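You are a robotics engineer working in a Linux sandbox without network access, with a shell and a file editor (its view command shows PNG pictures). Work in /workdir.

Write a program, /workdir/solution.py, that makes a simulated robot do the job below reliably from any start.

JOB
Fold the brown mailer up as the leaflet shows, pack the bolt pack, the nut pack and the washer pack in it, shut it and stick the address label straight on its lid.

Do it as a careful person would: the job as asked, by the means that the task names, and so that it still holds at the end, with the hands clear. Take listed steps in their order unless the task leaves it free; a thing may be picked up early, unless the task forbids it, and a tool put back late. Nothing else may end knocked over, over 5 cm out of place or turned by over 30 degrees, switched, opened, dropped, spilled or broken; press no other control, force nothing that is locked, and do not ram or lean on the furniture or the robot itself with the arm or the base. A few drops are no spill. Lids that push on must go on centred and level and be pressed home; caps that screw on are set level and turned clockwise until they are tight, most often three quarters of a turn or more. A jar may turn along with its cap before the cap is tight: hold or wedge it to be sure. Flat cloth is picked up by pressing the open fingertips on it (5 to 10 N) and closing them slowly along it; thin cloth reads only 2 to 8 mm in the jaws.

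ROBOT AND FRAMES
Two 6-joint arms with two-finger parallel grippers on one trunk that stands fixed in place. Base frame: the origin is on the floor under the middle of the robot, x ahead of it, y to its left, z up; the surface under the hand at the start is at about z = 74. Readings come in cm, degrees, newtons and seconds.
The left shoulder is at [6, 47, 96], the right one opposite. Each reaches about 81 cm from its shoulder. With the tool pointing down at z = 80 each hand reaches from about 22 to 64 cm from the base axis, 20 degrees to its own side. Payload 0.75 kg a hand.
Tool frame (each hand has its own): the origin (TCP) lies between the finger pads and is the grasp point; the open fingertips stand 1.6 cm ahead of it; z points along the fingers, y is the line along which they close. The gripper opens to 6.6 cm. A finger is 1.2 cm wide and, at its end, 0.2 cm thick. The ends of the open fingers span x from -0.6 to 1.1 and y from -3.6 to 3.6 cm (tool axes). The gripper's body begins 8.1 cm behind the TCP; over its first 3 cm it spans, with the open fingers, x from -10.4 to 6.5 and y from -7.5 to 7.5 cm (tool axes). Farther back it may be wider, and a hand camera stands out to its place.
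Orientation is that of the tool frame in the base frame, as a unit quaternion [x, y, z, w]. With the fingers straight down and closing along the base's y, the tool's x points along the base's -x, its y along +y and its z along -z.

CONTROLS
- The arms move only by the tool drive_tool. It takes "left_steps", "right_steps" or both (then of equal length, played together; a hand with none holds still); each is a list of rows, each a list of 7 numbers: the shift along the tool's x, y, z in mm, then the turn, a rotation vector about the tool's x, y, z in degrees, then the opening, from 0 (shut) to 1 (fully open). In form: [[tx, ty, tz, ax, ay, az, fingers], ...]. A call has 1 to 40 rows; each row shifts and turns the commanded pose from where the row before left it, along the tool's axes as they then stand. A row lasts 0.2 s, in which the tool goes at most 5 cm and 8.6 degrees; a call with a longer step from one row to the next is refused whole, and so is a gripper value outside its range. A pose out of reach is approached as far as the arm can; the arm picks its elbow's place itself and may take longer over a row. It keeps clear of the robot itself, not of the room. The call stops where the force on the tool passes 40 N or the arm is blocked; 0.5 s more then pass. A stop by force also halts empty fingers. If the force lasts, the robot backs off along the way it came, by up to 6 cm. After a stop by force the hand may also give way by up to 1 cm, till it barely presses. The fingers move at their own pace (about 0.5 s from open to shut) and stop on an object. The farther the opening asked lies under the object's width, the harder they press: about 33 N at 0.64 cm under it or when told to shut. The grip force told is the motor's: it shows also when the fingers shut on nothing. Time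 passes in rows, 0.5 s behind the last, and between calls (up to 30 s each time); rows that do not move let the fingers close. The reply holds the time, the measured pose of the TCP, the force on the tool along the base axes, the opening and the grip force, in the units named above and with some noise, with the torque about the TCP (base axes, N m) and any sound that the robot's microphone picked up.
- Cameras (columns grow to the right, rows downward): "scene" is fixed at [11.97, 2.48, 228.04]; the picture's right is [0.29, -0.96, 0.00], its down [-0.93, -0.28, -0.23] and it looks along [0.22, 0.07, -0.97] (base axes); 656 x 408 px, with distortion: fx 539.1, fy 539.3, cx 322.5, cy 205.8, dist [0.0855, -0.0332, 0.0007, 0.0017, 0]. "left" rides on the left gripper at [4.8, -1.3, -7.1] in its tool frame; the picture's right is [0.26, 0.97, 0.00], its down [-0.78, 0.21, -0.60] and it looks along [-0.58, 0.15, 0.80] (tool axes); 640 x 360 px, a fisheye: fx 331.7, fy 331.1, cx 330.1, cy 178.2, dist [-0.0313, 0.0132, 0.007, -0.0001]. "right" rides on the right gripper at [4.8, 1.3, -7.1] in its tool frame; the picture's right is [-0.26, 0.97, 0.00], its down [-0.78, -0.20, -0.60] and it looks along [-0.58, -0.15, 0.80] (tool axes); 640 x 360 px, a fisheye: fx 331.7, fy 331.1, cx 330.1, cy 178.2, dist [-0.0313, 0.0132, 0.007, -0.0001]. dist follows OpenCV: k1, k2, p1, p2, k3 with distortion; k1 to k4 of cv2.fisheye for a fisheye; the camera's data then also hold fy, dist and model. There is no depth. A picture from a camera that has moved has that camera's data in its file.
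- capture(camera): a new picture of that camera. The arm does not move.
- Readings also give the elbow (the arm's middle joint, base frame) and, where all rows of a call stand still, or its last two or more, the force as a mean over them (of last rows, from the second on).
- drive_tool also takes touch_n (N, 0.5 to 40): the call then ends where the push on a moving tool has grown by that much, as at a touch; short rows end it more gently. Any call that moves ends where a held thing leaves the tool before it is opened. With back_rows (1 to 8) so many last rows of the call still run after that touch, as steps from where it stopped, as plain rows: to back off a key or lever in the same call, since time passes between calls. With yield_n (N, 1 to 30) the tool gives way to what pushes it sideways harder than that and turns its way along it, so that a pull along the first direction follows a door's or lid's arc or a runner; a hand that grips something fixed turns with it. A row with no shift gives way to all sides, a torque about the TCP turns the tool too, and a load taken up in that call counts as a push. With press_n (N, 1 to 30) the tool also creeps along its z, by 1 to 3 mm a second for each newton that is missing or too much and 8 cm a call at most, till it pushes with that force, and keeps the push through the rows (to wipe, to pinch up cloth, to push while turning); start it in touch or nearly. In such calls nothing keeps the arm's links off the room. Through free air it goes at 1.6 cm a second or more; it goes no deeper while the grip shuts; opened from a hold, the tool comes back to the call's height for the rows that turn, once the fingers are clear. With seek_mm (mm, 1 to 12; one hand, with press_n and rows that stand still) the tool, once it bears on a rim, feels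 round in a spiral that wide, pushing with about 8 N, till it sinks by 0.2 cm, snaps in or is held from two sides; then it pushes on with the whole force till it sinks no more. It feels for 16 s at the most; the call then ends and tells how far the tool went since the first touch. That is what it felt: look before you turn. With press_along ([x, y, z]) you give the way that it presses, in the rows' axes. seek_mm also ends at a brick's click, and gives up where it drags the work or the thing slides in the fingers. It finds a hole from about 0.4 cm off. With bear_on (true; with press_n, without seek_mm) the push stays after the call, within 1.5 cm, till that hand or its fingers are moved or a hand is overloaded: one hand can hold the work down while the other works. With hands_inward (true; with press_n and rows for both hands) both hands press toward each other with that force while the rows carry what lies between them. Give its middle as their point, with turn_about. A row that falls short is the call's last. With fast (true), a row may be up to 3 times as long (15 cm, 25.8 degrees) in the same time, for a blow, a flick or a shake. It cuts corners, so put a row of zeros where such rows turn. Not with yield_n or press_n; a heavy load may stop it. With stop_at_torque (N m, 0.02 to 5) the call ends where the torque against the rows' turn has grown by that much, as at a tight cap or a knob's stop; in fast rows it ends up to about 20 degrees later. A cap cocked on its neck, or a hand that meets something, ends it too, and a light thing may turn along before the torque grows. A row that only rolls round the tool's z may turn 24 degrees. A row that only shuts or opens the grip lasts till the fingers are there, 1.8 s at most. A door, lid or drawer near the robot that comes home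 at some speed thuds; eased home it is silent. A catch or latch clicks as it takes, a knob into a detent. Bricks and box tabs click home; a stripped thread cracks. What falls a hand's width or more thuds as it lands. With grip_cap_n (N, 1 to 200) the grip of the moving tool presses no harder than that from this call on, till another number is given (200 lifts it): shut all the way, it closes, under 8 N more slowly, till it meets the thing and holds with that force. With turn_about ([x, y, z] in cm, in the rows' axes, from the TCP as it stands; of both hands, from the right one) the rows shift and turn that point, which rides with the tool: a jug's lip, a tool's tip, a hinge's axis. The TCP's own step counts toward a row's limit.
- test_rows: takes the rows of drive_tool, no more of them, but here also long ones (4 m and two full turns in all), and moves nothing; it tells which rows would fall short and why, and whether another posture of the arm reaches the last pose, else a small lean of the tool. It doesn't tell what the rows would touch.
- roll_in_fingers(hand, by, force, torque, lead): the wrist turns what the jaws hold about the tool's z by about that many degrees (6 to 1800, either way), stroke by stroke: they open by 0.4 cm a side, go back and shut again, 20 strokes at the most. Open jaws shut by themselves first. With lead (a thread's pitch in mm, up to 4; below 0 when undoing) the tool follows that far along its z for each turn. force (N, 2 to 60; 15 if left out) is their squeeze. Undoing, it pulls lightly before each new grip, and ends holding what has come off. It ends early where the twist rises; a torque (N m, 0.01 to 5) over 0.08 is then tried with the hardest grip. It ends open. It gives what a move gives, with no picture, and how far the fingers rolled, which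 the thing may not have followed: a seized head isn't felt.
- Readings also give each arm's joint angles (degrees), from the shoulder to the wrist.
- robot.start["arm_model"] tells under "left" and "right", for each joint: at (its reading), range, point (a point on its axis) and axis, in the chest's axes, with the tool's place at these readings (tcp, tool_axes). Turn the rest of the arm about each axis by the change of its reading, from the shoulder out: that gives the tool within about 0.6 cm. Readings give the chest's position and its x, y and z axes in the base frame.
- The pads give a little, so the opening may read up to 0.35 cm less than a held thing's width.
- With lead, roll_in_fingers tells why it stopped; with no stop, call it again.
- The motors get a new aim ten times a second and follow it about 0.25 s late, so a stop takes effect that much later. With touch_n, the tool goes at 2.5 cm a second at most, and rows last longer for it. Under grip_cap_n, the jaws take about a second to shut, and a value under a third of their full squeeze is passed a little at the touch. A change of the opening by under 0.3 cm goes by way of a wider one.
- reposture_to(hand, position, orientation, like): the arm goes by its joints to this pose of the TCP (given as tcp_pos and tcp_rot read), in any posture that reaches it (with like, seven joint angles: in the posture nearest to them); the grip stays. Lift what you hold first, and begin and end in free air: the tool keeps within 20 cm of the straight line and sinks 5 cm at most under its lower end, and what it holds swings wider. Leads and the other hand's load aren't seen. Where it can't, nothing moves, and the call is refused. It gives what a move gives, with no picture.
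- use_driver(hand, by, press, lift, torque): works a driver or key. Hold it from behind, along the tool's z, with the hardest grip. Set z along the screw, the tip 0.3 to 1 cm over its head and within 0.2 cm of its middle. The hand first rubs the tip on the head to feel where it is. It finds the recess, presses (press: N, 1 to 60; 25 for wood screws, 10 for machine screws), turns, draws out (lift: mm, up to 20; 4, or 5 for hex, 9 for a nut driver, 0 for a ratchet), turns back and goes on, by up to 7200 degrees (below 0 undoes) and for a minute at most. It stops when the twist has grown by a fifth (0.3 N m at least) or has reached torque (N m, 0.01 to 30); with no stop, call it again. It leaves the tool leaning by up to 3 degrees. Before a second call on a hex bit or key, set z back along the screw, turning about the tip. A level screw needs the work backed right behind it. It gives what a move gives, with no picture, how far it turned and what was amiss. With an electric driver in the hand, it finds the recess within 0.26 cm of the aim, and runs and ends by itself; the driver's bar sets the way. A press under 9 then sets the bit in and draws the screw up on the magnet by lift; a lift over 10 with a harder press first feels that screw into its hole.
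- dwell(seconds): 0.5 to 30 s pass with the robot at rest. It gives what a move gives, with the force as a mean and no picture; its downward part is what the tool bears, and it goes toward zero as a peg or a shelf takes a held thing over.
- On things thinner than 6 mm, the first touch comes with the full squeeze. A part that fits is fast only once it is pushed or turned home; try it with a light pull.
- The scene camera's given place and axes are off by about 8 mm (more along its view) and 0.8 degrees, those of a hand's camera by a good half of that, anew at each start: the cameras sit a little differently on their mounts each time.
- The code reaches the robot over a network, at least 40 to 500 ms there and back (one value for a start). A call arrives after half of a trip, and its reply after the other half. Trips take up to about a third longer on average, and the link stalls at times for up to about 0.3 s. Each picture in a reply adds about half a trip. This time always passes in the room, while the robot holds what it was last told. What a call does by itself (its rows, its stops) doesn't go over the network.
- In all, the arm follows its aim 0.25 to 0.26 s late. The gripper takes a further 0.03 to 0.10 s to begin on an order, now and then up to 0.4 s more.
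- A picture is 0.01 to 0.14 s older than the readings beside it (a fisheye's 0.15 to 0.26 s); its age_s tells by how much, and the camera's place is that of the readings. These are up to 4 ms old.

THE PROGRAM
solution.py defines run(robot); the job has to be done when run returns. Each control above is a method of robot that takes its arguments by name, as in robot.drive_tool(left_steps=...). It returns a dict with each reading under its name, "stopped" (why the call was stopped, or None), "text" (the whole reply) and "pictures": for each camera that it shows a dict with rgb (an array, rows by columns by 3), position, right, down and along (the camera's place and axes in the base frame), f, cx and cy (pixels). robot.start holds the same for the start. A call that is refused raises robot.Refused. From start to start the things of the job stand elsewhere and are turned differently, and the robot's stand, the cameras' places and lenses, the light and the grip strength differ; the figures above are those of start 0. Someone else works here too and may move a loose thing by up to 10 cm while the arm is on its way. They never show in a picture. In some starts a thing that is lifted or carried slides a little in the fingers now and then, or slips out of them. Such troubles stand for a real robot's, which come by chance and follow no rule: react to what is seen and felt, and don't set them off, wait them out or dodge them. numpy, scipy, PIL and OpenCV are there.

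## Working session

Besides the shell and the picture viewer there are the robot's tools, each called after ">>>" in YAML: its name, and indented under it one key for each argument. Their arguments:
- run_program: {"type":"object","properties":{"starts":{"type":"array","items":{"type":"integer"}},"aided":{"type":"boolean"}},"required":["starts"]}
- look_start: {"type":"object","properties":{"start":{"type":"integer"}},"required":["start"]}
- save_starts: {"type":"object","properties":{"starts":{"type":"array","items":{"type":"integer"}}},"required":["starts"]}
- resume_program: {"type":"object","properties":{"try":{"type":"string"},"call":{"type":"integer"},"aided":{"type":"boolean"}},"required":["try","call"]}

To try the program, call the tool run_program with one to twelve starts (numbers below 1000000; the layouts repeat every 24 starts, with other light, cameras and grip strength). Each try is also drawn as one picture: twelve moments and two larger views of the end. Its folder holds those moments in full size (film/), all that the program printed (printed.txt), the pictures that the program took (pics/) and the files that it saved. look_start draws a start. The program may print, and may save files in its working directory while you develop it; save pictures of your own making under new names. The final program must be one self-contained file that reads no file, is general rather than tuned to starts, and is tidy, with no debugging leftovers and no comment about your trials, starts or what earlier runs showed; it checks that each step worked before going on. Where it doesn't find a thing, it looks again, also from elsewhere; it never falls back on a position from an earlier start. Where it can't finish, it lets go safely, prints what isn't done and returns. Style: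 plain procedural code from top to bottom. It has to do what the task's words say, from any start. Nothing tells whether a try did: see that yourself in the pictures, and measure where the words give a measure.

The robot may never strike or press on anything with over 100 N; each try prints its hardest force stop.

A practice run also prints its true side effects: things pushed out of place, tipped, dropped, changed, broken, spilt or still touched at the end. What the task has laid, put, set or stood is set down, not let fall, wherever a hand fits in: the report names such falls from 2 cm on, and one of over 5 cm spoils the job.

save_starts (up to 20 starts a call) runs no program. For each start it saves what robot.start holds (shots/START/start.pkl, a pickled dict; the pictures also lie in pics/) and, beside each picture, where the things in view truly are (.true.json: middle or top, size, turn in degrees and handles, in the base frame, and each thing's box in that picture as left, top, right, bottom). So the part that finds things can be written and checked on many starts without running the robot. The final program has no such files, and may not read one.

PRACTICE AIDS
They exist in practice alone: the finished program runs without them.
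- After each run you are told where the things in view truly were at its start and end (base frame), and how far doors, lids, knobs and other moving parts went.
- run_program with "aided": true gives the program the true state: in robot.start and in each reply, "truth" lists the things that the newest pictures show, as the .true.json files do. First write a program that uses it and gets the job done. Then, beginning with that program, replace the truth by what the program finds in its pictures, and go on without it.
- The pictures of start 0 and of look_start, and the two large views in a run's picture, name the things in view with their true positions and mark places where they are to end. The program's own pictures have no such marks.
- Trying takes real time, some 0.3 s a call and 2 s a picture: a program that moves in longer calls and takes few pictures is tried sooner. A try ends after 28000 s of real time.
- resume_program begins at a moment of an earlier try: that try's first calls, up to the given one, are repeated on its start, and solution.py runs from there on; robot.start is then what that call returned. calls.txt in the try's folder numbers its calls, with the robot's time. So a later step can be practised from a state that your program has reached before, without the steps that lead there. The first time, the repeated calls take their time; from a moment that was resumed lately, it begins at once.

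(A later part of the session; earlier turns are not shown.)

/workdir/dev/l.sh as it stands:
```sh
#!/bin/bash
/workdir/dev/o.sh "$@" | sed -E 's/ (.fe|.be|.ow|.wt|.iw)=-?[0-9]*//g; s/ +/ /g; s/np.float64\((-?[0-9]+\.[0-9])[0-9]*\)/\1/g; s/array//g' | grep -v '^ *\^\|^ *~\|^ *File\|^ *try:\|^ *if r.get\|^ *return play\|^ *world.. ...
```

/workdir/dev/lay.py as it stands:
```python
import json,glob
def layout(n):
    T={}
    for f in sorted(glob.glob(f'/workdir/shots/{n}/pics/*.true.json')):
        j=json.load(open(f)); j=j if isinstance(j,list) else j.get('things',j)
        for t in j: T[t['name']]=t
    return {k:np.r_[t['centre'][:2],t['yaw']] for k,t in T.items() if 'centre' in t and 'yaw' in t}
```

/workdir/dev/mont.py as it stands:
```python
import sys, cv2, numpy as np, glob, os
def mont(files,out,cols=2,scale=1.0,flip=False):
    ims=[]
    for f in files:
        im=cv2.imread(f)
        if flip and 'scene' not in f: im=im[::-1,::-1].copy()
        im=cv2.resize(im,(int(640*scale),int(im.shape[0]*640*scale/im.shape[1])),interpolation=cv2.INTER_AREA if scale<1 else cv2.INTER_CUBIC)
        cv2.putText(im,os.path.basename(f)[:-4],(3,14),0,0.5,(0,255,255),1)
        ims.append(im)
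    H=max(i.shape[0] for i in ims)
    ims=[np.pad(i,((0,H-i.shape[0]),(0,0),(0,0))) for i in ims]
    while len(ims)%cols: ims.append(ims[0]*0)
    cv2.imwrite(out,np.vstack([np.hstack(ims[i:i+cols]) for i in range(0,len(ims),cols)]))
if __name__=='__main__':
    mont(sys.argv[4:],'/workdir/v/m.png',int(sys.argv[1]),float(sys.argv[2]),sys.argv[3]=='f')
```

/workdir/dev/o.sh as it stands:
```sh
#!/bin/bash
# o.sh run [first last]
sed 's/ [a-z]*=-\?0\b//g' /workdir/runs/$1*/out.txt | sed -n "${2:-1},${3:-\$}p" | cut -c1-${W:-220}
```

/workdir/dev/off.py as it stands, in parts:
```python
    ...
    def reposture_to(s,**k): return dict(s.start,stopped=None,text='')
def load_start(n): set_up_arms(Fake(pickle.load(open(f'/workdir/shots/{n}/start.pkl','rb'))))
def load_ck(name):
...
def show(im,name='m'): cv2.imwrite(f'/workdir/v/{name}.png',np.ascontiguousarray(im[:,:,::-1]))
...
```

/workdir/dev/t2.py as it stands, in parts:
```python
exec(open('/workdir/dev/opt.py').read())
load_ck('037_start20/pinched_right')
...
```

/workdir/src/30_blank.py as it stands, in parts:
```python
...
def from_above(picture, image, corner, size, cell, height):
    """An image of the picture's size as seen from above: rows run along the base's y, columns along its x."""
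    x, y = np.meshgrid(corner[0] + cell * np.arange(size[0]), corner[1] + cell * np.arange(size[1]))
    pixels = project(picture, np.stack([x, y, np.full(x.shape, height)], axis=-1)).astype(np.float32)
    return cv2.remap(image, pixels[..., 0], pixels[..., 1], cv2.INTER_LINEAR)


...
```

```bash
cd /workdir; dev/l.sh 064 | grep -v 'gripped\| over l'
```

```text
187 t374 observed | ([41.7, 2.2, 74.2], -90.0, 1) fw=90 bw=90
190 t380 observed | ([42.1, 2.1, 74.1], -89.0, 0) rlw=-1
201 t397 down l lag[-0. 0.2 0. ] F[-1 1 2] g3.73 | ([42.1, 2.1, 74.1], -89.0, 0)
CHECK parked call 203 t 401.1
214 t419 down l lag[0. 0. 0.2] F[-2 4 4] g3.73 | ([42.1, 2.1, 74.1], -89.0, 0) fw=90 bw=90
216 t423 observed | ([42.1, 2.1, 74.1], -89.0, 0) fw=90 bw=90 rlw=-1
 packs [('b', ([-2.8, 0.1, 1.3]), -0.0, 0), ('n', ([-23.7, 7.5, 0.9]), 64.9, 0), ('w', ([-38.9, 23.2, 0.9]), -64.0, 
227 t441 down l lag[-0.1 0.2 -0.1] F[-6 10 3] g4.32 | ([42.0, 2.0, 74.1], -89.0, 0) fw=90 bw=90 l=1
229 t445 observed | ([41.9, 1.8, 74.1], -88.0, 0) fw=90 bw=90 l=1 rlw=-1
 packs [('b', ([-3.5, 0.4, 1.3]), -3.0, 0), ('n', ([2.5, 0.4, 1.2]), -0.0, 0), ('w', ([-38.7, 24.2, 0.9]), -65.0, 0)]
242 t463 down l lag[-0.1 0. -0. ] F[0 0 4] g3.13 | ([41.9, 1.8, 74.1], -88.0, 0)
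244 t467 observed | ([41.9, 1.8, 74.1], -88.0, 0)
 packs [('b', ([-3.5, 0.4, 1.3]), -3.1, 0), ('n', ([2.5, 0.4, 1.2]), -0.1, 0), ('w', ([-36.9, 3.4, 0.9]), 22.8, 0)]
255 t484 down l lag[ 0.1 -0.1 0.4] F[0 0 3] g3.10 | ([41.9, 1.8, 74.1], -88.0, 0) fw=90 bw=90 l=1
257 t489 observed | ([41.9, 1.8, 74.1], -88.0, 0) fw=90 bw=90 l=1 rlw=-1
 packs [('b', ([-3.5, 0.4, 1.3]), -3.1, 0), ('n', ([2.5, 0.5, 1.2]), -0.1, 0), ('w', ([-2.5, 0.3, 3.2]), -0.1, 0)]
CHECK packed call 257 t 488.8
263 t499 holding r lag[0.1 0.2 0. ] F[-4 -6 16] g0.27 | ([42.0, 1.9, 74.1], -88.0, 0) fw=90 bw=90 l=1 rlw=-1
263 t499 observed | ([42.0, 1.9, 74.1], -88.0, 0) fw=90 bw=90 l=1 rlw=-1
267 t511 flap l lag[-0.1 -0. -0.4] F[-8 3 5] g0.19 r lag[0.1 0.2 0. ] F[-3 -5 16] g0.24 | ([42.1, 1.9, 74.1], -88.0, 0) fw=90 l=3 tf=111 llw=-10
269 t520 observed | ([42.1, 2.0, 74.1], -88.0, 0) fw=90 bw=88 tf=64 llw=-1
CHECK flap call 269 t 519.8
275 t537 turned l lag[ 0.2 0.2 -0.2] F[-5 11 1] g0.19 r lag[0.1 0.2 0. ] F[-2 -2 15] g0.27 | ([42.3, 1.9, 74.2], -89.0, 1) fw=90 l=1 tf=64 llw=111
277 t545 observed | ([42.3, 1.9, 74.1], -89.0, 0) fw=89 bw=85 llw=63
282 t558 wing l lag[0.1 0.2 0.1] F[-7 6 3] g0.84 | ([42.4, 1.9, 74.1], -89.0, 0) fw=89 tf=64 llw=169
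283 t560 observed | ([42.4, 1.9, 74.1], -89.0, 0) fw=89 bw=85 llw=98
CHECK wing1 call 283 t 560.5
289 t570 holding l lag[ 0.2 0.1 -0. ] F[-3 5 15] g0.27 | ([42.5, 1.7, 74.1], -89.0, 0) fw=89 bw=85 llw=98 rlw=-1
289 t570 observed | ([42.5, 1.7, 74.1], -89.0, 0) fw=89 bw=85 llw=98 rlw=-1
CHECK swap call 289 t 570.5
295 t588 turned r lag[-0.1 -0.1 0. ] F[ -6 -13 3] g0.19 l lag[ 0.2 -0. -0.1] F[-1 1 13] g0.24 | ([42.6, 1.7, 74.2], -89.0, 0) fw=88 tf=64 rlw=109
297 t596 observed | ([42.5, 1.6, 74.1], -89.0, 0) fw=88 bw=85 llw=98 rlw=63
303 t610 wing r lag[ 0. 0.1 -0. ] F[-8 -6 3] g0.78 | ([42.6, 1.7, 74.1], -89.0, 0) fw=88 bw=85 l=-1 tf=64 rlw=171
304 t612 observed | ([42.6, 1.7, 74.1], -89.0, 0) fw=88 bw=85 l=-1 llw=98 rlw=99
CHECK wing2 call 304 t 612.5
309 t623 lid r lag[ 0.4 0. -0.1] F[10 8 0] g3.78 l lag[ 0.2 -0. -0.1] F[-1 1 13] g0.24 | ([42.6, 1.6, 74.1], -89.0, 0) fw=88 bw=87 l=8 tf=90 llw=98 rlw=99
310 t624 lid r lag[ 0.6 -0.1 0.3] F[10 7 1] g3.83 l lag[ 0.2 -0. -0.1] F[ 1 1 14] g0.24 | ([42.6, 1.6, 74.1], -89.0, 0) fw=88 bw=92 l=13 tf=100 llw=98 rlw=99
311 t625 lid r lag[ 0.7 -0. 0.8] F[8 6 2] g3.43 l lag[ 0.2 -0. -0.1] F[-1 3 12] g0.24 | ([42.6, 1.6, 74.1], -89.0, 0) fw=88 bw=92 l=20 tf=103 llw=98 rlw=99
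312 t626 lid r lag[0.6 0. 0.9] F[7 3 4] g3.08 l lag[ 0.2 -0. -0.1] F[-1 1 14] g0.24 | ([42.6, 1.6, 74.1], -89.0, 0) fw=88 bw=92 l=27 tf=109 llw=98 rlw=99
CHECK held call 312 t 626.2
314 t630 free r lag[0.5 0. 0.9] F[4 4 2] g3.08 l lag[ 0.2 -0. 0.1] F[-1 0 -6] g2.46 | ([42.7, 1.7, 74.1], -90.0, 0) fw=86 bw=92 l=28 tf=108 llw=98 rlw=99
315 t632 lid r lag[0.1 0.2 0.5] F[5 4 2] g3.08 | ([42.7, 1.7, 74.1], -90.0, 0) fw=86 bw=92 l=41 tf=109 llw=98 rlw=99
316 t632 lid r lag[-0.1 0.3 0.2] F[5 6 0] g3.08 | ([42.9, 1.8, 74.1], -90.0, 0) fw=86 l=53 tf=108 llw=98 rlw=99
317 t634 lid r lag[-0.1 0.4 0.2] F[2 3 1] g3.10 | ([42.9, 1.9, 74.1], -89.0, 0) fw=86 l=61 tf=106 llw=98 rlw=99
318 t634 lid r lag[-0. 0.4 -0.1] F[0 2 3] g3.10 | ([43.2, 1.9, 74.1], -88.0, 0) fw=86 l=68 tf=102 llw=98 rlw=99
319 t635 lid r lag[-0.1 0.3 -0.2] F[0 2 5] g3.08 | ([43.2, 1.9, 74.1], -88.0, 0) fw=86 l=74 tf=99 llw=98 rlw=99
CHECK entered call 320 t 635.4
321 t636 home r lag[ 0.4 0.1 -0.3] F[-3 -3 1] g5.05 | ([43.1, 1.8, 74.1], -88.0, 0) fw=85 l=78 tf=96 llw=98 rlw=99
322 t638 home r lag[-0.1 -0.1 -0.9] F[-6 -5 6] g5.78 | ([43.1, 1.8, 74.1], -88.0, 0) fw=85 l=91 tf=88 llw=98 rlw=99
323 t638 home r lag[ 0.1 -0.1 -0. ] F[-8 -9 15] g5.75 | ([43.2, 1.9, 74.1], -88.0, 0) fw=85 l=91 tf=88 llw=98 rlw=99
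324 t639 home r lag[ 0.4 -0. 0.1] F[-6 -8 21] g5.78 | ([43.2, 2.0, 74.1], -88.0, 0) fw=85 l=93 tf=86 llw=98 rlw=99
326 t646 let go r lag[ 0.3 0.3 -0.1] F[ 5 7 -6] g5.78 | ([43.2, 2.0, 74.1], -88.0, 0) fw=85 l=93 tf=86 rlw=99
327 t646 observed | ([43.2, 2.0, 74.1], -88.0, 0) fw=85 l=93 tf=86 rlw=99
 packs [('b', ([-3.5, 0.2, 1.3]), -3.9, 0), ('n', ([2.5, 0.4, 1.2]), -0.9, 0), ('w', ([-2.5, 0.2, 3.2]), 0.0, 0)]
CHECK shut call 329 t 652.0
330 t652 observed | ([43.2, 2.0, 74.1], -88.0, 0) fw=85 l=93 llw=98 rlw=99
pitch 25
343 t669 astride r lag[ 0. -0.1 0. ] F[-5 -3 4] g2.59 | ([43.2, 2.0, 74.1], -88.0, 0) fw=85 bw=89 l=93 tf=86
346 t671 shut r lag[ 0.2 -0. 0.3] F[-1 0 -4] g0.00 | ([43.2, 2.0, 74.1], -88.0, 0) fw=85 bw=89 l=93 tf=86
{'name': 'address label', 'centre': [50.5, -29.4, 82.1], 'size': [5.6, 7.6, 0.0], 'yaw': -93.0, 'tilt': 0, 'foot_top_z': [81.5, 82.6]}
348 t672 peeled r lag[-0.1 0.2 -0. ] F[ 0 0 -7] g0.00 | ([43.2, 2.0, 74.1], -88.0, 0) fw=85 bw=89 l=93 tf=86
{'name': 'address label', 'centre': [50.6, -29.3, 83.2], 'size': [5.6, 7.6, 0.0], 'yaw': -93.0, 'tilt': 27, 'foot_top_z': [81.5, 85.0]}
350 t674 up r lag[-0.1 -0. 0. ] F[-1 0 -6] g0.00 | ([43.2, 2.0, 74.1], -88.0, 0) fw=85 bw=89 l=93 tf=86
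{'name': 'address label', 'centre': [50.5, -29.4, 90.1], 'size': [5.6, 7.6, 0.0], 'yaw': -93.0, 'tilt': 29, 'foot_top_z': [88.3, 92.0]}
CHECK taken call 351 t 674.4
354 t691 observed | ([43.2, 2.0, 74.1], -88.0, 0) fw=85 bw=89 l=93 tf=86 llw=98
357 t695 over r lag[ 0. 0. -0.] F[ -3 -11 4] g0.00 | ([43.2, 2.0, 74.1], -88.0, 0) fw=85 bw=89 l=93 tf=86 llw=98
 label [-0.1 0.7 8.6] {'size': [5.6, 7.6, 0.0], 'yaw': -88.0, 'tilt': 35, 'foot_top_z': [80.5, 84.8]}
CHECK over call 358 t 695.2
359 t697 down r lag[ 0.1 0. -0. ] F[ -4 -10 4] g0.00 | ([43.2, 2.0, 74.1], -88.0, 0) fw=85 bw=89 l=93 tf=86 llw=98
 label [-0. 0.8 7.3] {'size': [5.6, 7.6, 0.0], 'yaw': -88.0, 'tilt': 32, 'foot_top_z': [79.2, 83.3]}
361 t698 down r lag[ 0.2 -0.1 -0.2] F[ 0 -1 3] g0.00 | ([43.2, 2.0, 74.1], -88.0, 0) fw=85 bw=89 l=93 tf=86 llw=98
 label [-0. 0.7 6.7] {'size': [5.6, 7.6, 0.0], 'yaw': -88.0, 'tilt': 21, 'foot_top_z': [79.3, 82.2]}
363 t700 down r lag[ 0.2 -0.1 -0. ] F[1 1 4] g0.00 | ([43.2, 2.0, 74.1], -88.0, 0) fw=85 bw=89 l=93 tf=86 llw=98
 label [0.1 0.5 6.3] {'size': [5.6, 7.6, 0.0], 'yaw': -89.0, 'tilt': 13, 'foot_top_z': [79.2, 81.3]}
365 t701 down r lag[ 0.2 -0.1 -0. ] F[-4 -9 5] g0.00 | ([43.2, 2.0, 74.1], -88.0, 0) fw=85 bw=89 l=93 tf=86 llw=98
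 label [0.1 0.4 5.7] {'size': [5.6, 7.6, 0.0], 'yaw': -89.0, 'tilt': 3, 'foot_top_z': [79.0, 80.4]}
CHECK laid call 366 t 701.1
371 t708 dab l lag[-0.2 0.1 -0.2] F[-1 1 10] g0.00 r lag[ 0.2 -0.1 -0. ] F[-2 -7 4] g0.00 | ([43.2, 2.0, 74.1], -88.0, 0) fw=85 bw=89 l=93 tf=86 llw=98
 label [0. 0.5 5.7] {'size': [5.6, 7.6, 0.0], 'yaw': -88.0, 'tilt': 3, 'foot_top_z': [79.0, 80.3]}
373 t710 dab l lag[-0. 0.4 -0.2] F[ 4 -1 11] g0.00 r lag[ 0.3 -0. -0. ] F[-2 -7 4] g0.00 | ([43.2, 2.0, 74.1], -88.0, 0) fw=85 bw=89 l=94 tf=86 llw=98
 label [0.1 0.5 5.7] {'size': [5.6, 7.6, 0.0], 'yaw': -88.0, 'tilt': 3, 'foot_top_z': [79.0, 80.3]}
375 t714 dab l lag[-0.1 0.4 -0.3] F[-1 2 12] g0.00 r lag[ 0.3 -0. -0. ] F[-2 -6 4] g0.00 | ([43.2, 2.1, 74.1], -88.0, 0) fw=85 bw=89 l=94 tf=86 llw=98
 label [0.1 0.5 5.7] {'size': [5.6, 7.6, 0.0], 'yaw': -88.0, 'tilt': 3, 'foot_top_z': [79.0, 80.3]}
376 t715 open r lag[ 0.1 -0.2 -0.3] F[ 3 10 -6] g1.22 | ([43.2, 2.0, 74.1], -88.0, 0) fw=85 bw=89 l=94 tf=86 llw=98
 label [0.1 0.4 5.5] {'size': [5.6, 7.6, 0.0], 'yaw': -88.0, 'tilt': 3, 'foot_top_z': [79.0, 80.0]}
378 t717 out r lag[ 0.3 -0.1 -0.3] F[ 4 11 -6] g1.22 | ([43.2, 2.0, 74.1], -88.0, 0) fw=85 bw=89 l=94 tf=86 llw=98 rlw=99
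 label [0.1 0.3 5.1] {'size': [5.6, 7.6, 0.0], 'yaw': -88.0, 'tilt': 3, 'foot_top_z': [79.0, 79.3]}
380 t720 dab l lag[ 0. 0.2 -0.4] F[ 3 0 11] g0.00 | ([43.2, 1.9, 74.1], -88.0, 0) fw=85 bw=89 l=94 tf=86 llw=98 rlw=99
 label [0. 0.3 5.1] {'size': [5.6, 7.6, 0.0], 'yaw': -88.0, 'tilt': 3, 'foot_top_z': [78.9, 79.3]}
381 t722 dab l lag[-0.1 0.3 -0.5] F[0 3 9] g0.00 | ([43.2, 1.9, 74.1], -88.0, 0) fw=85 bw=89 l=94 tf=86 llw=98 rlw=99
 label [0. 0.3 5.1] {'size': [5.6, 7.6, 0.0], 'yaw': -88.0, 'tilt': 3, 'foot_top_z': [78.9, 79.3]}
 label [0. 0.3 5.1] {'size': [5.6, 7.6, 0.0], 'yaw': -88.0, 'tilt': 3, 'foot_top_z': [78.9, 79.3]}
```

```bash
cd /workdir && ls runs/064_start20/pics/*.png | tail -19 | tr '\n' ' '; python3 dev/mont.py 3 0.7 a $(ls runs/064_start20/pics/*.png | tail -17 | sed -n '1p;2p;3p;5p;7p;9p;13p;15p;17p')
```

```text
runs/064_start20/pics/381_left.png runs/064_start20/pics/388_left.png runs/064_start20/pics/392_scene.png runs/064_start20/pics/395_left.png runs/064_start20/pics/400_right.png runs/064_start20/pics/406_right.png runs/064_start20/pics/407_left.png runs/064_start20/pics/409_left.png runs/064_start20/pics/411_left.png runs/064_start20/pics/413_left.png runs/064_start20/pics/417_left.png runs/064_start20/pics/421_left.png runs/064_start20/pics/423_left.png runs/064_start20/pics/425_left.png runs/064_start20/pics/427_left.png runs/064_start20/pics/429_left.png runs/064_start20/pics/440_right.png runs/064_start20/pics/442_right.png runs/064_start20/pics/446_right.png 
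```

View /workdir/v/m.png

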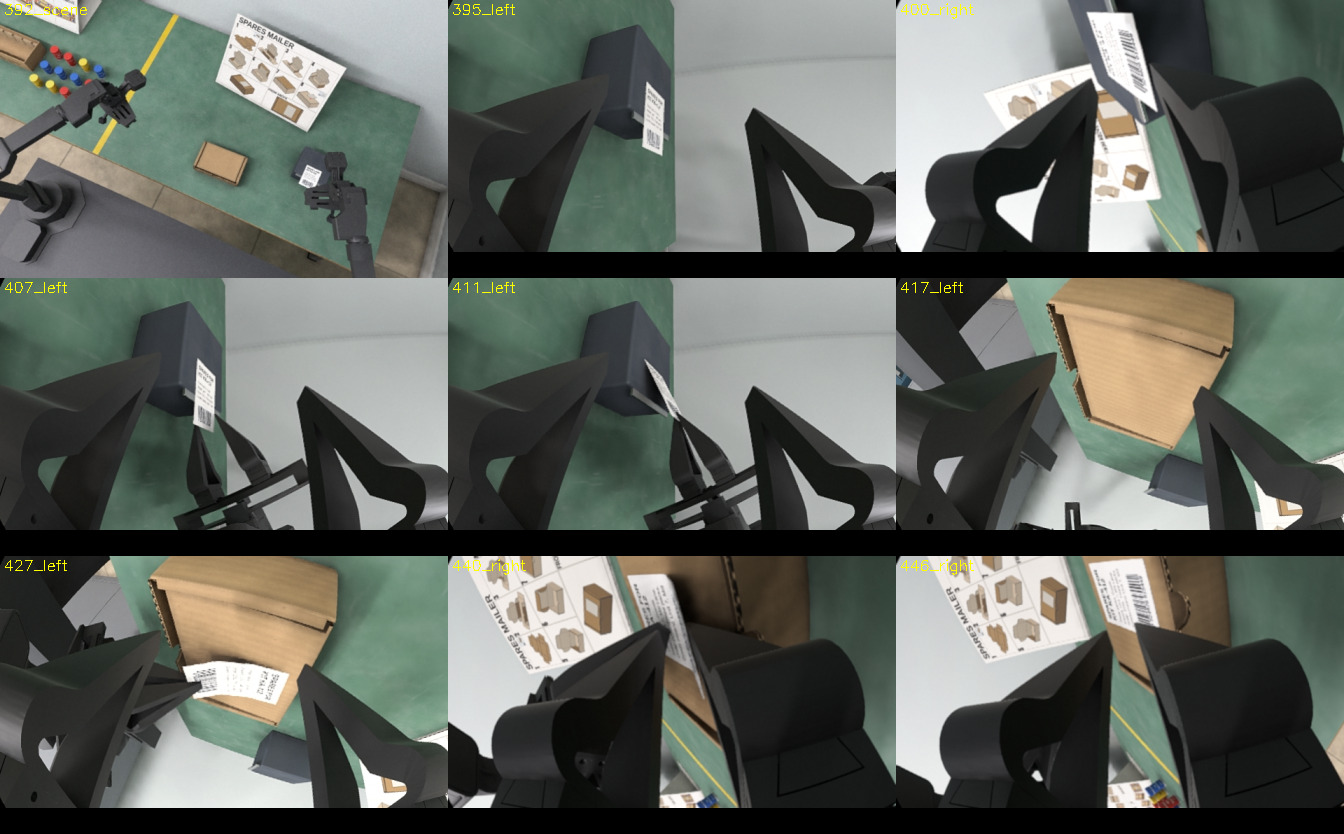

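```bash
cd /workdir && cat > /tmp/t.py <<'E'
exec(open('/workdir/dev/opt.py').read()); exec(open('/workdir/dev/lay.py').read())
ims=[]
for n in range(24):
    st=pickle.load(open(f'/workdir/shots/{n}/start.pkl','rb')); p=dict(st['pictures']['scene'],camera='scene')
    im=from_above(p,p['rgb'],np.array([5.,-60]),(200,250),0.5,74.)
    im=np.ascontiguousarray(im.transpose(1,0,2)[::-1,::-1])
    for x in (16.5,40,60,80): cv2.line(im,(0,int(199-(x-5)*2)),(249,int(199-(x-5)*2)),(255,0,0))
    cv2.line(im,(129,0),(129,199),(255,0,0)); cv2.putText(im,str(n),(3,15),0,.5,(255,255,0),2)
    ims.append(im)
show(np.vstack([np.hstack(ims[i:i+6]) for i in range(0,24,6)]))
E
python3 /tmp/t.py
```

```text
(no output)
```

View /workdir/v/m.png

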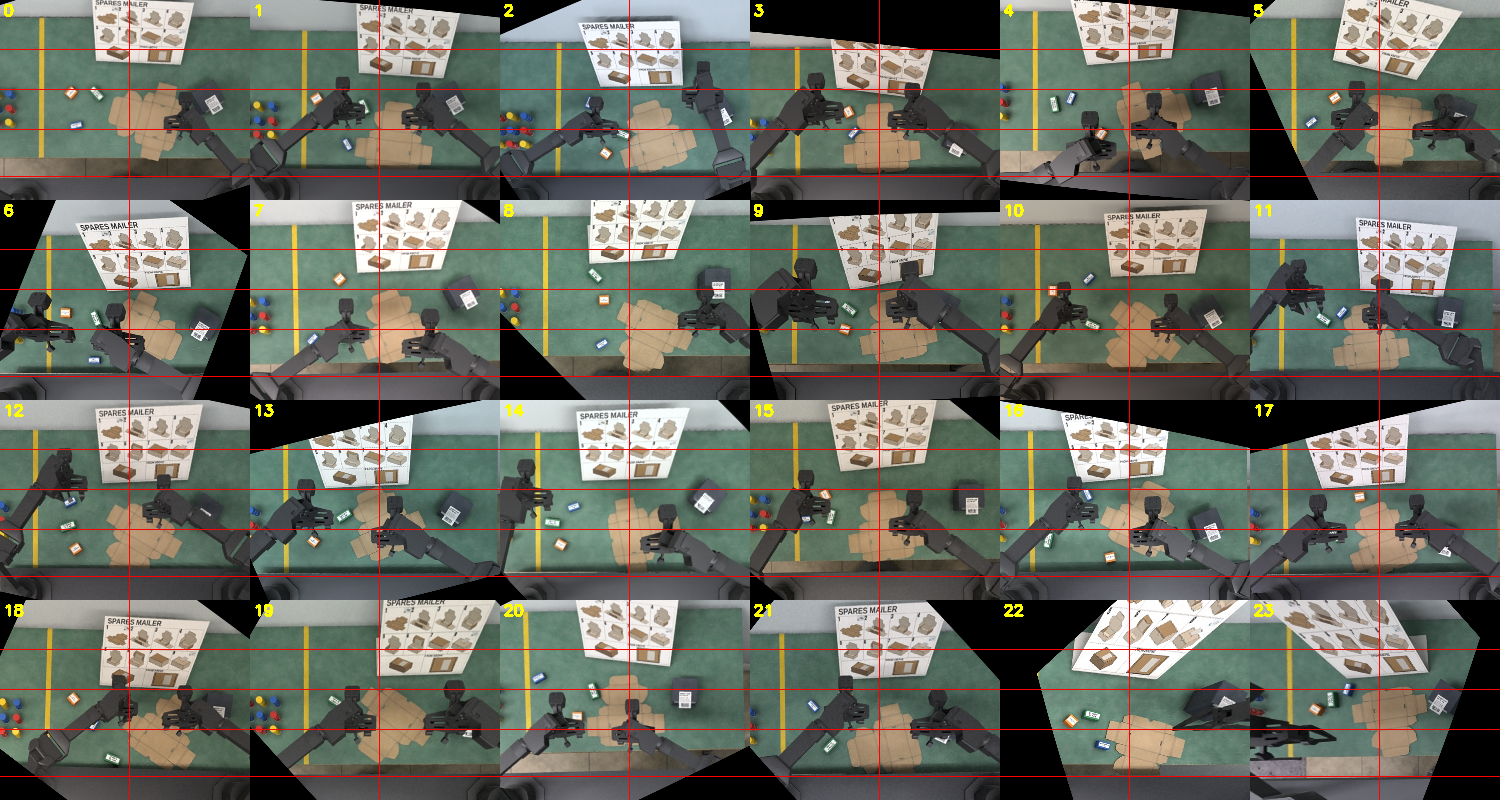

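```bash
cd /workdir && cat dev/e17.py dev/e21.py; for r in 024 025 027 033 041; do dev/o.sh $r | grep -i 'observed\|seat\|pinched\|tipped' | sed -E 's/lag.*\|//; s/ +/ /g' | cut -c1-170; done
```

```text
def main(robot):
    observe(); carry('left', 'back', np.array([43.5, 5.5, -90.])); turn_wall('left', 'back', 89, 10); observe(); check('carried')
    flatten_front('right'); expect(front=92); observe(); check('flat')
    fold_ear('right', 'back', 145); expect(**{'right back ear': 85}); observe(); check('ear1')
    fold_ear('right', 'front', 142); expect(**{'right front ear': 85}); observe(); check('ears')
    flatten_front('right', 93); observe(); check('repush')
    raise_side('right', 'back'); expect(**{'right outer': 50}); observe(); check('side')
    roll_side('right'); observe(); look('right')
def main(robot):
    move('right', [raised(here('right', 2.2), 0)] * 2 + [raised(here('right', 2.2), 8)], 6, grip_cap_n=200)
    observe(); grip_upright_wall('right'); let_wall_go('left'); observe(); check('swapped')
    fold_ear('left', 'back', 145); expect(**{'left back ear': 85}); observe()
    fold_ear('left', 'front', 142); expect(**{'left front ear': 85}); observe(); check('ears')
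    raise_side('left', 'front'); expect(**{'left outer': 50}); level_mailer('right', 'front'); observe(); check('side')
    roll_side('left'); observe(); check('tray'); look('left')
44 t74 pinched r ([41.6, -0.1, 74.1], -89.0, 0) fw=58 low=1 row=1
45 t76 observed | ([42.0, 0.0, 74.2], -89.0, 0) fw=29 low=1 row=1
CHECK pinched call 45 t 75.8
56 t100 observed | ([42.7, 0.4, 74.2], -88.0, 0) fw=80
58 t109 tipped r ([43.9, 0.2, 78.9], -88.0, 13) fw=49 lbe=1 low=1
68 t135 observed | ([43.4, -0.1, 74.2], -88.0, 0) fw=60 lbe=1 llw=1 rbe=1
45 t76 observed | ([42.0, 0.0, 74.2], -89.0, 0) fw=29 low=1 row=1
52 t92 seat r ([42.2, 0.0, 74.2], -88.0, 0) fw=83
55 t103 observed | ([42.3, 0.0, 74.1], -88.0, 0) fw=82
56 t105 observed | ([41.9, 3.7, 74.4], -91.0, 1) fw=81 bw=1 rbe=1
58 t114 tipped r ([40.0, 3.9, 79.4], -90.0, 11) fw=47 lbe=1 row=1
58 t111 tipped r ([41.2, 6.1, 78.7], -90.0, 4) fw=41 lbe=1 low=-1 row=1
63 t122 observed | ([42.4, 3.1, 74.4], -93.0, 2) fw=70 bw=56 l=-1
64 t125 seat l ([42.7, 2.9, 74.1], -95.0, 0) fw=70 bw=84 l=-1 lbe=2
67 t135 observed | ([42.9, 2.5, 74.4], -93.0, 2) fw=70 bw=83 l=-1 lbe=1 low=2
67 t135 observed | ([42.9, 2.5, 74.4], -93.0, 2) fw=70 bw=83 l=-1 lbe=1 low=2
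69 t139 observed | ([43.2, 4.6, 74.3], -90.0, 1) fw=70 bw=90 l=-1 low=2
76 t156 observed | ([43.9, 4.9, 74.1], -88.0, 0) fw=87 bw=90 l=-1 lfe=-11 lbe=-3 rfe=-11
84 t174 observed | ([43.6, 5.0, 74.2], -89.0, 0) bw=90 l=-1 lbe=-2 rlw=-1
89 t188 observed | ([43.3, 5.1, 74.2], -91.0, 0) bw=90 l=-1 lfe=-11 rfe=85 rlw=-1
95 t201 observed | ([43.6, 4.9, 74.2], -88.0, 0) fw=87 bw=90 l=-1 lfe=-11 lbe=-2 rfe=85
103 t218 observed | ([44.8, 5.0, 74.4], -88.0, 2) bw=91 l=-1 lfe=-11 lbe=2 low=3 lwt=1 liw=1
116 t240 pinched r ([45.1, 6.2, 74.1], -91.0, 0) lbe=6 low=1 lwt=1 rfe=101 rbe=111 rlw=-2 row=91 rwt=27 riw=2
CHECK pinched_right call 116 t 239.7
117 t242 observed | ([44.7, 5.1, 74.6], -90.0, 3) lbe=4 low=3 lwt=1 rfe=90 rbe=90 rlw=-1 row=90 rwt=17 riw=4
139 t269 observed | ([45.3, 4.2, 74.2], -88.0, 0) low=1 lwt=1 rfe=90 rbe=89 rlw=-1 row=90 rwt=82 riw=98
149 t284 observed | ([45.3, 4.3, 74.2], -88.0, 0) fw=90 bw=91 liw=1 rfe=89 rbe=89 row=89 rwt=86 riw=93
156 t301 observed | ([45.3, 4.3, 74.2], -88.0, 0) fw=90 bw=90 lwt=1 liw=1 rfe=89 rbe=89 row=89 rwt=86 riw=93
163 t321 observed | ([45.3, 4.3, 74.2], -88.0, 0) fw=90 bw=90 lfe=91 liw=1 rfe=89 rbe=89 row=89 rwt=86 riw=93
172 t342 observed | ([45.9, 3.8, 74.1], -90.0, 0) fw=89 bw=90 lfe=91 lwt=1 liw=1 rfe=89 rbe=89 row=89 rwt=94 riw=85
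181 t363 pinched l ([46.0, 3.8, 74.1], -90.0, 0) fw=90 lfe=90 lbe=90 low=90 lwt=70 liw=110 rfe=89 row=89 rwt=94 riw=85
CHECK pinched_left call 181 t 363.2
183 t368 observed | ([46.0, 3.8, 74.1], -89.0, 0) fw=90 lfe=89 low=90 lwt=81 liw=98 rfe=89 row=89 rwt=94 riw=85
```

```bash
cd /workdir && dev/o.sh 024 | head -14 | sed -E 's/ +/ /g' | cut -c1-170; sed -n '/^def main/,$p' runs/024_start20/solution.py | cut -c1-220; sed -n '/^def main/,$p' runs/027_start20/solution.py | cut -c1-220; dev/o.sh 041 | sed -n '14,19p' | sed -E 's/ +/ /g' | cut -c1-200
```

```text
43 t69 closed r lag[-0.21 -0.14 -0.11] F[-7.0, -7.4, 20.2] g5.37 | ([41.1, -0.4, 74.1], -88.0, 0) fw=14 low=1
44 t74 pinched r lag[-0.26 0.07 -0.33] F[-3.5, -2.0, 16.1] g4.48 | ([41.6, -0.1, 74.1], -89.0, 0) fw=58 low=1 row=1
45 t76 observed | ([42.0, 0.0, 74.2], -89.0, 0) fw=29 low=1 row=1
CHECK pinched call 45 t 75.8
49 t84 under r lag[-0.16 0.18 0.21] F[-3.0, -3.7, 4.2] g4.97 | ([42.1, 0.0, 74.2], -88.0, 0) fw=29 low=1 row=1
50 t85 lifted r lag[-0.05 0.04 0.11] F[1.9, 2.7, -8.5] g1.19 | ([43.7, 0.1, 74.2], -87.0, 1) fw=29 low=1 row=1
51 t87 gripped r lag[0.28 0.12 0.82] F[-0.2, -0.7, -1.5] g0.30 | ([43.6, 0.0, 74.1], -88.0, 0) fw=46
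52 t89 over 78 r lag[0.45 0.44 1.15] F[-7.7, -6.0, 17.1] g0.35 | ([43.9, 0.1, 74.1], -90.0, 0) fw=69
53 t90 over 105 r lag[1.19 0.24 1.33] F[-0.4, -0.1, 14.0] g0.27 | ([43.7, 0.1, 74.1], -90.0, 0) fw=100
54 t92 over 132 r lag[ 1.03 -0.03 0.95] F[-1.9, -1.9, 12.4] g0.27 | ([42.6, 0.0, 74.1], -89.0, 0) fw=131
55 t97 set r lag[ 1.03 -0.04 0.92] F[-1.6, -0.9, 11.2] g0.24 | ([42.5, 0.0, 74.1], -89.0, 0) fw=132
56 t100 back r lag[0.21 0.47 1.25] F[2.1, -1.5, 7.1] g0.27 | ([42.7, 0.4, 74.2], -88.0, 0) fw=80
56 t100 observed | ([42.7, 0.4, 74.2], -88.0, 0) fw=80
CHECK front call 56 t 99.6
def main(robot):
    pinch_front_up('right', 42); observe(); expect(front=28)
    check('pinched')
    raise_front_wall('right', 132); expect(front=77); observe(); check('front')
    if world['angles']['front'] < 60: return
    raise_back_wall('left', 132); expect(back=77); observe(); check('back')
RESUME='023_start20/pinched'
def main(robot):
    grip_back_wall('left'); observe(); overfold('left', 'back', 132); observe(); check('back')
    if world['angles']['back'] < 60: return
    fold_ear('right', 'back', 145); expect(**{'right back ear': 85}); observe(); check('ear1')
    let_wall_go('left'); observe(); grip_front_wall('left'); seat_wall('left', 'front'); turn_wall('left', 'front', 90, 10); observe(); check('held')
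    fold_ear('right', 'front', 145); expect(**{'right front ear': 85}); observe(); check('ears')
    raise_side('right', 58); expect(**{'right outer': 50}); observe(); check('side')
    roll_side('right'); look('right')
RESUME='025_start20/front'
CHECK side call 172 t 342.1
 >> 176 ['stopped in row 30 (left hand): the held thing left the tool; the commanded pose is now the measured one']
 >> 177 ['stopped (left hand): the held thing left the tool; the commanded pose is now the measured one']
179 t358 rolled l lag[ 0.1 0. -0. ] F[-4 4 5] g3.00 | ([46.0, 3.8, 74.1], -89.0, 0) fw=90 lfe=90 lbe=90 low=90 lwt=99 liw=39 rfe=89 row=89 rwt=94 riw=85
180 t360 low l lag[-0. 0. 0.2] F[0 1 5] g3.24 | ([46.0, 3.8, 74.1], -89.0, 0) fw=90 lfe=90 lbe=90 low=90 lwt=99 liw=50 rfe=89 row=89 rwt=94 riw=85
181 t363 pinched l lag[ 0.1 -0.1 0.2] F[ 6 -7 -7] g0.89 r lag[ 0.3 -0.1 0.1] F[ 0 -3 10] g0.19 | ([46.0, 3.8, 74.1], -90.0, 0) fw=90 lfe=90 lbe=90 low=90 lwt=70 liw=110 rfe=89 row=89 rwt=94 riw=85
```

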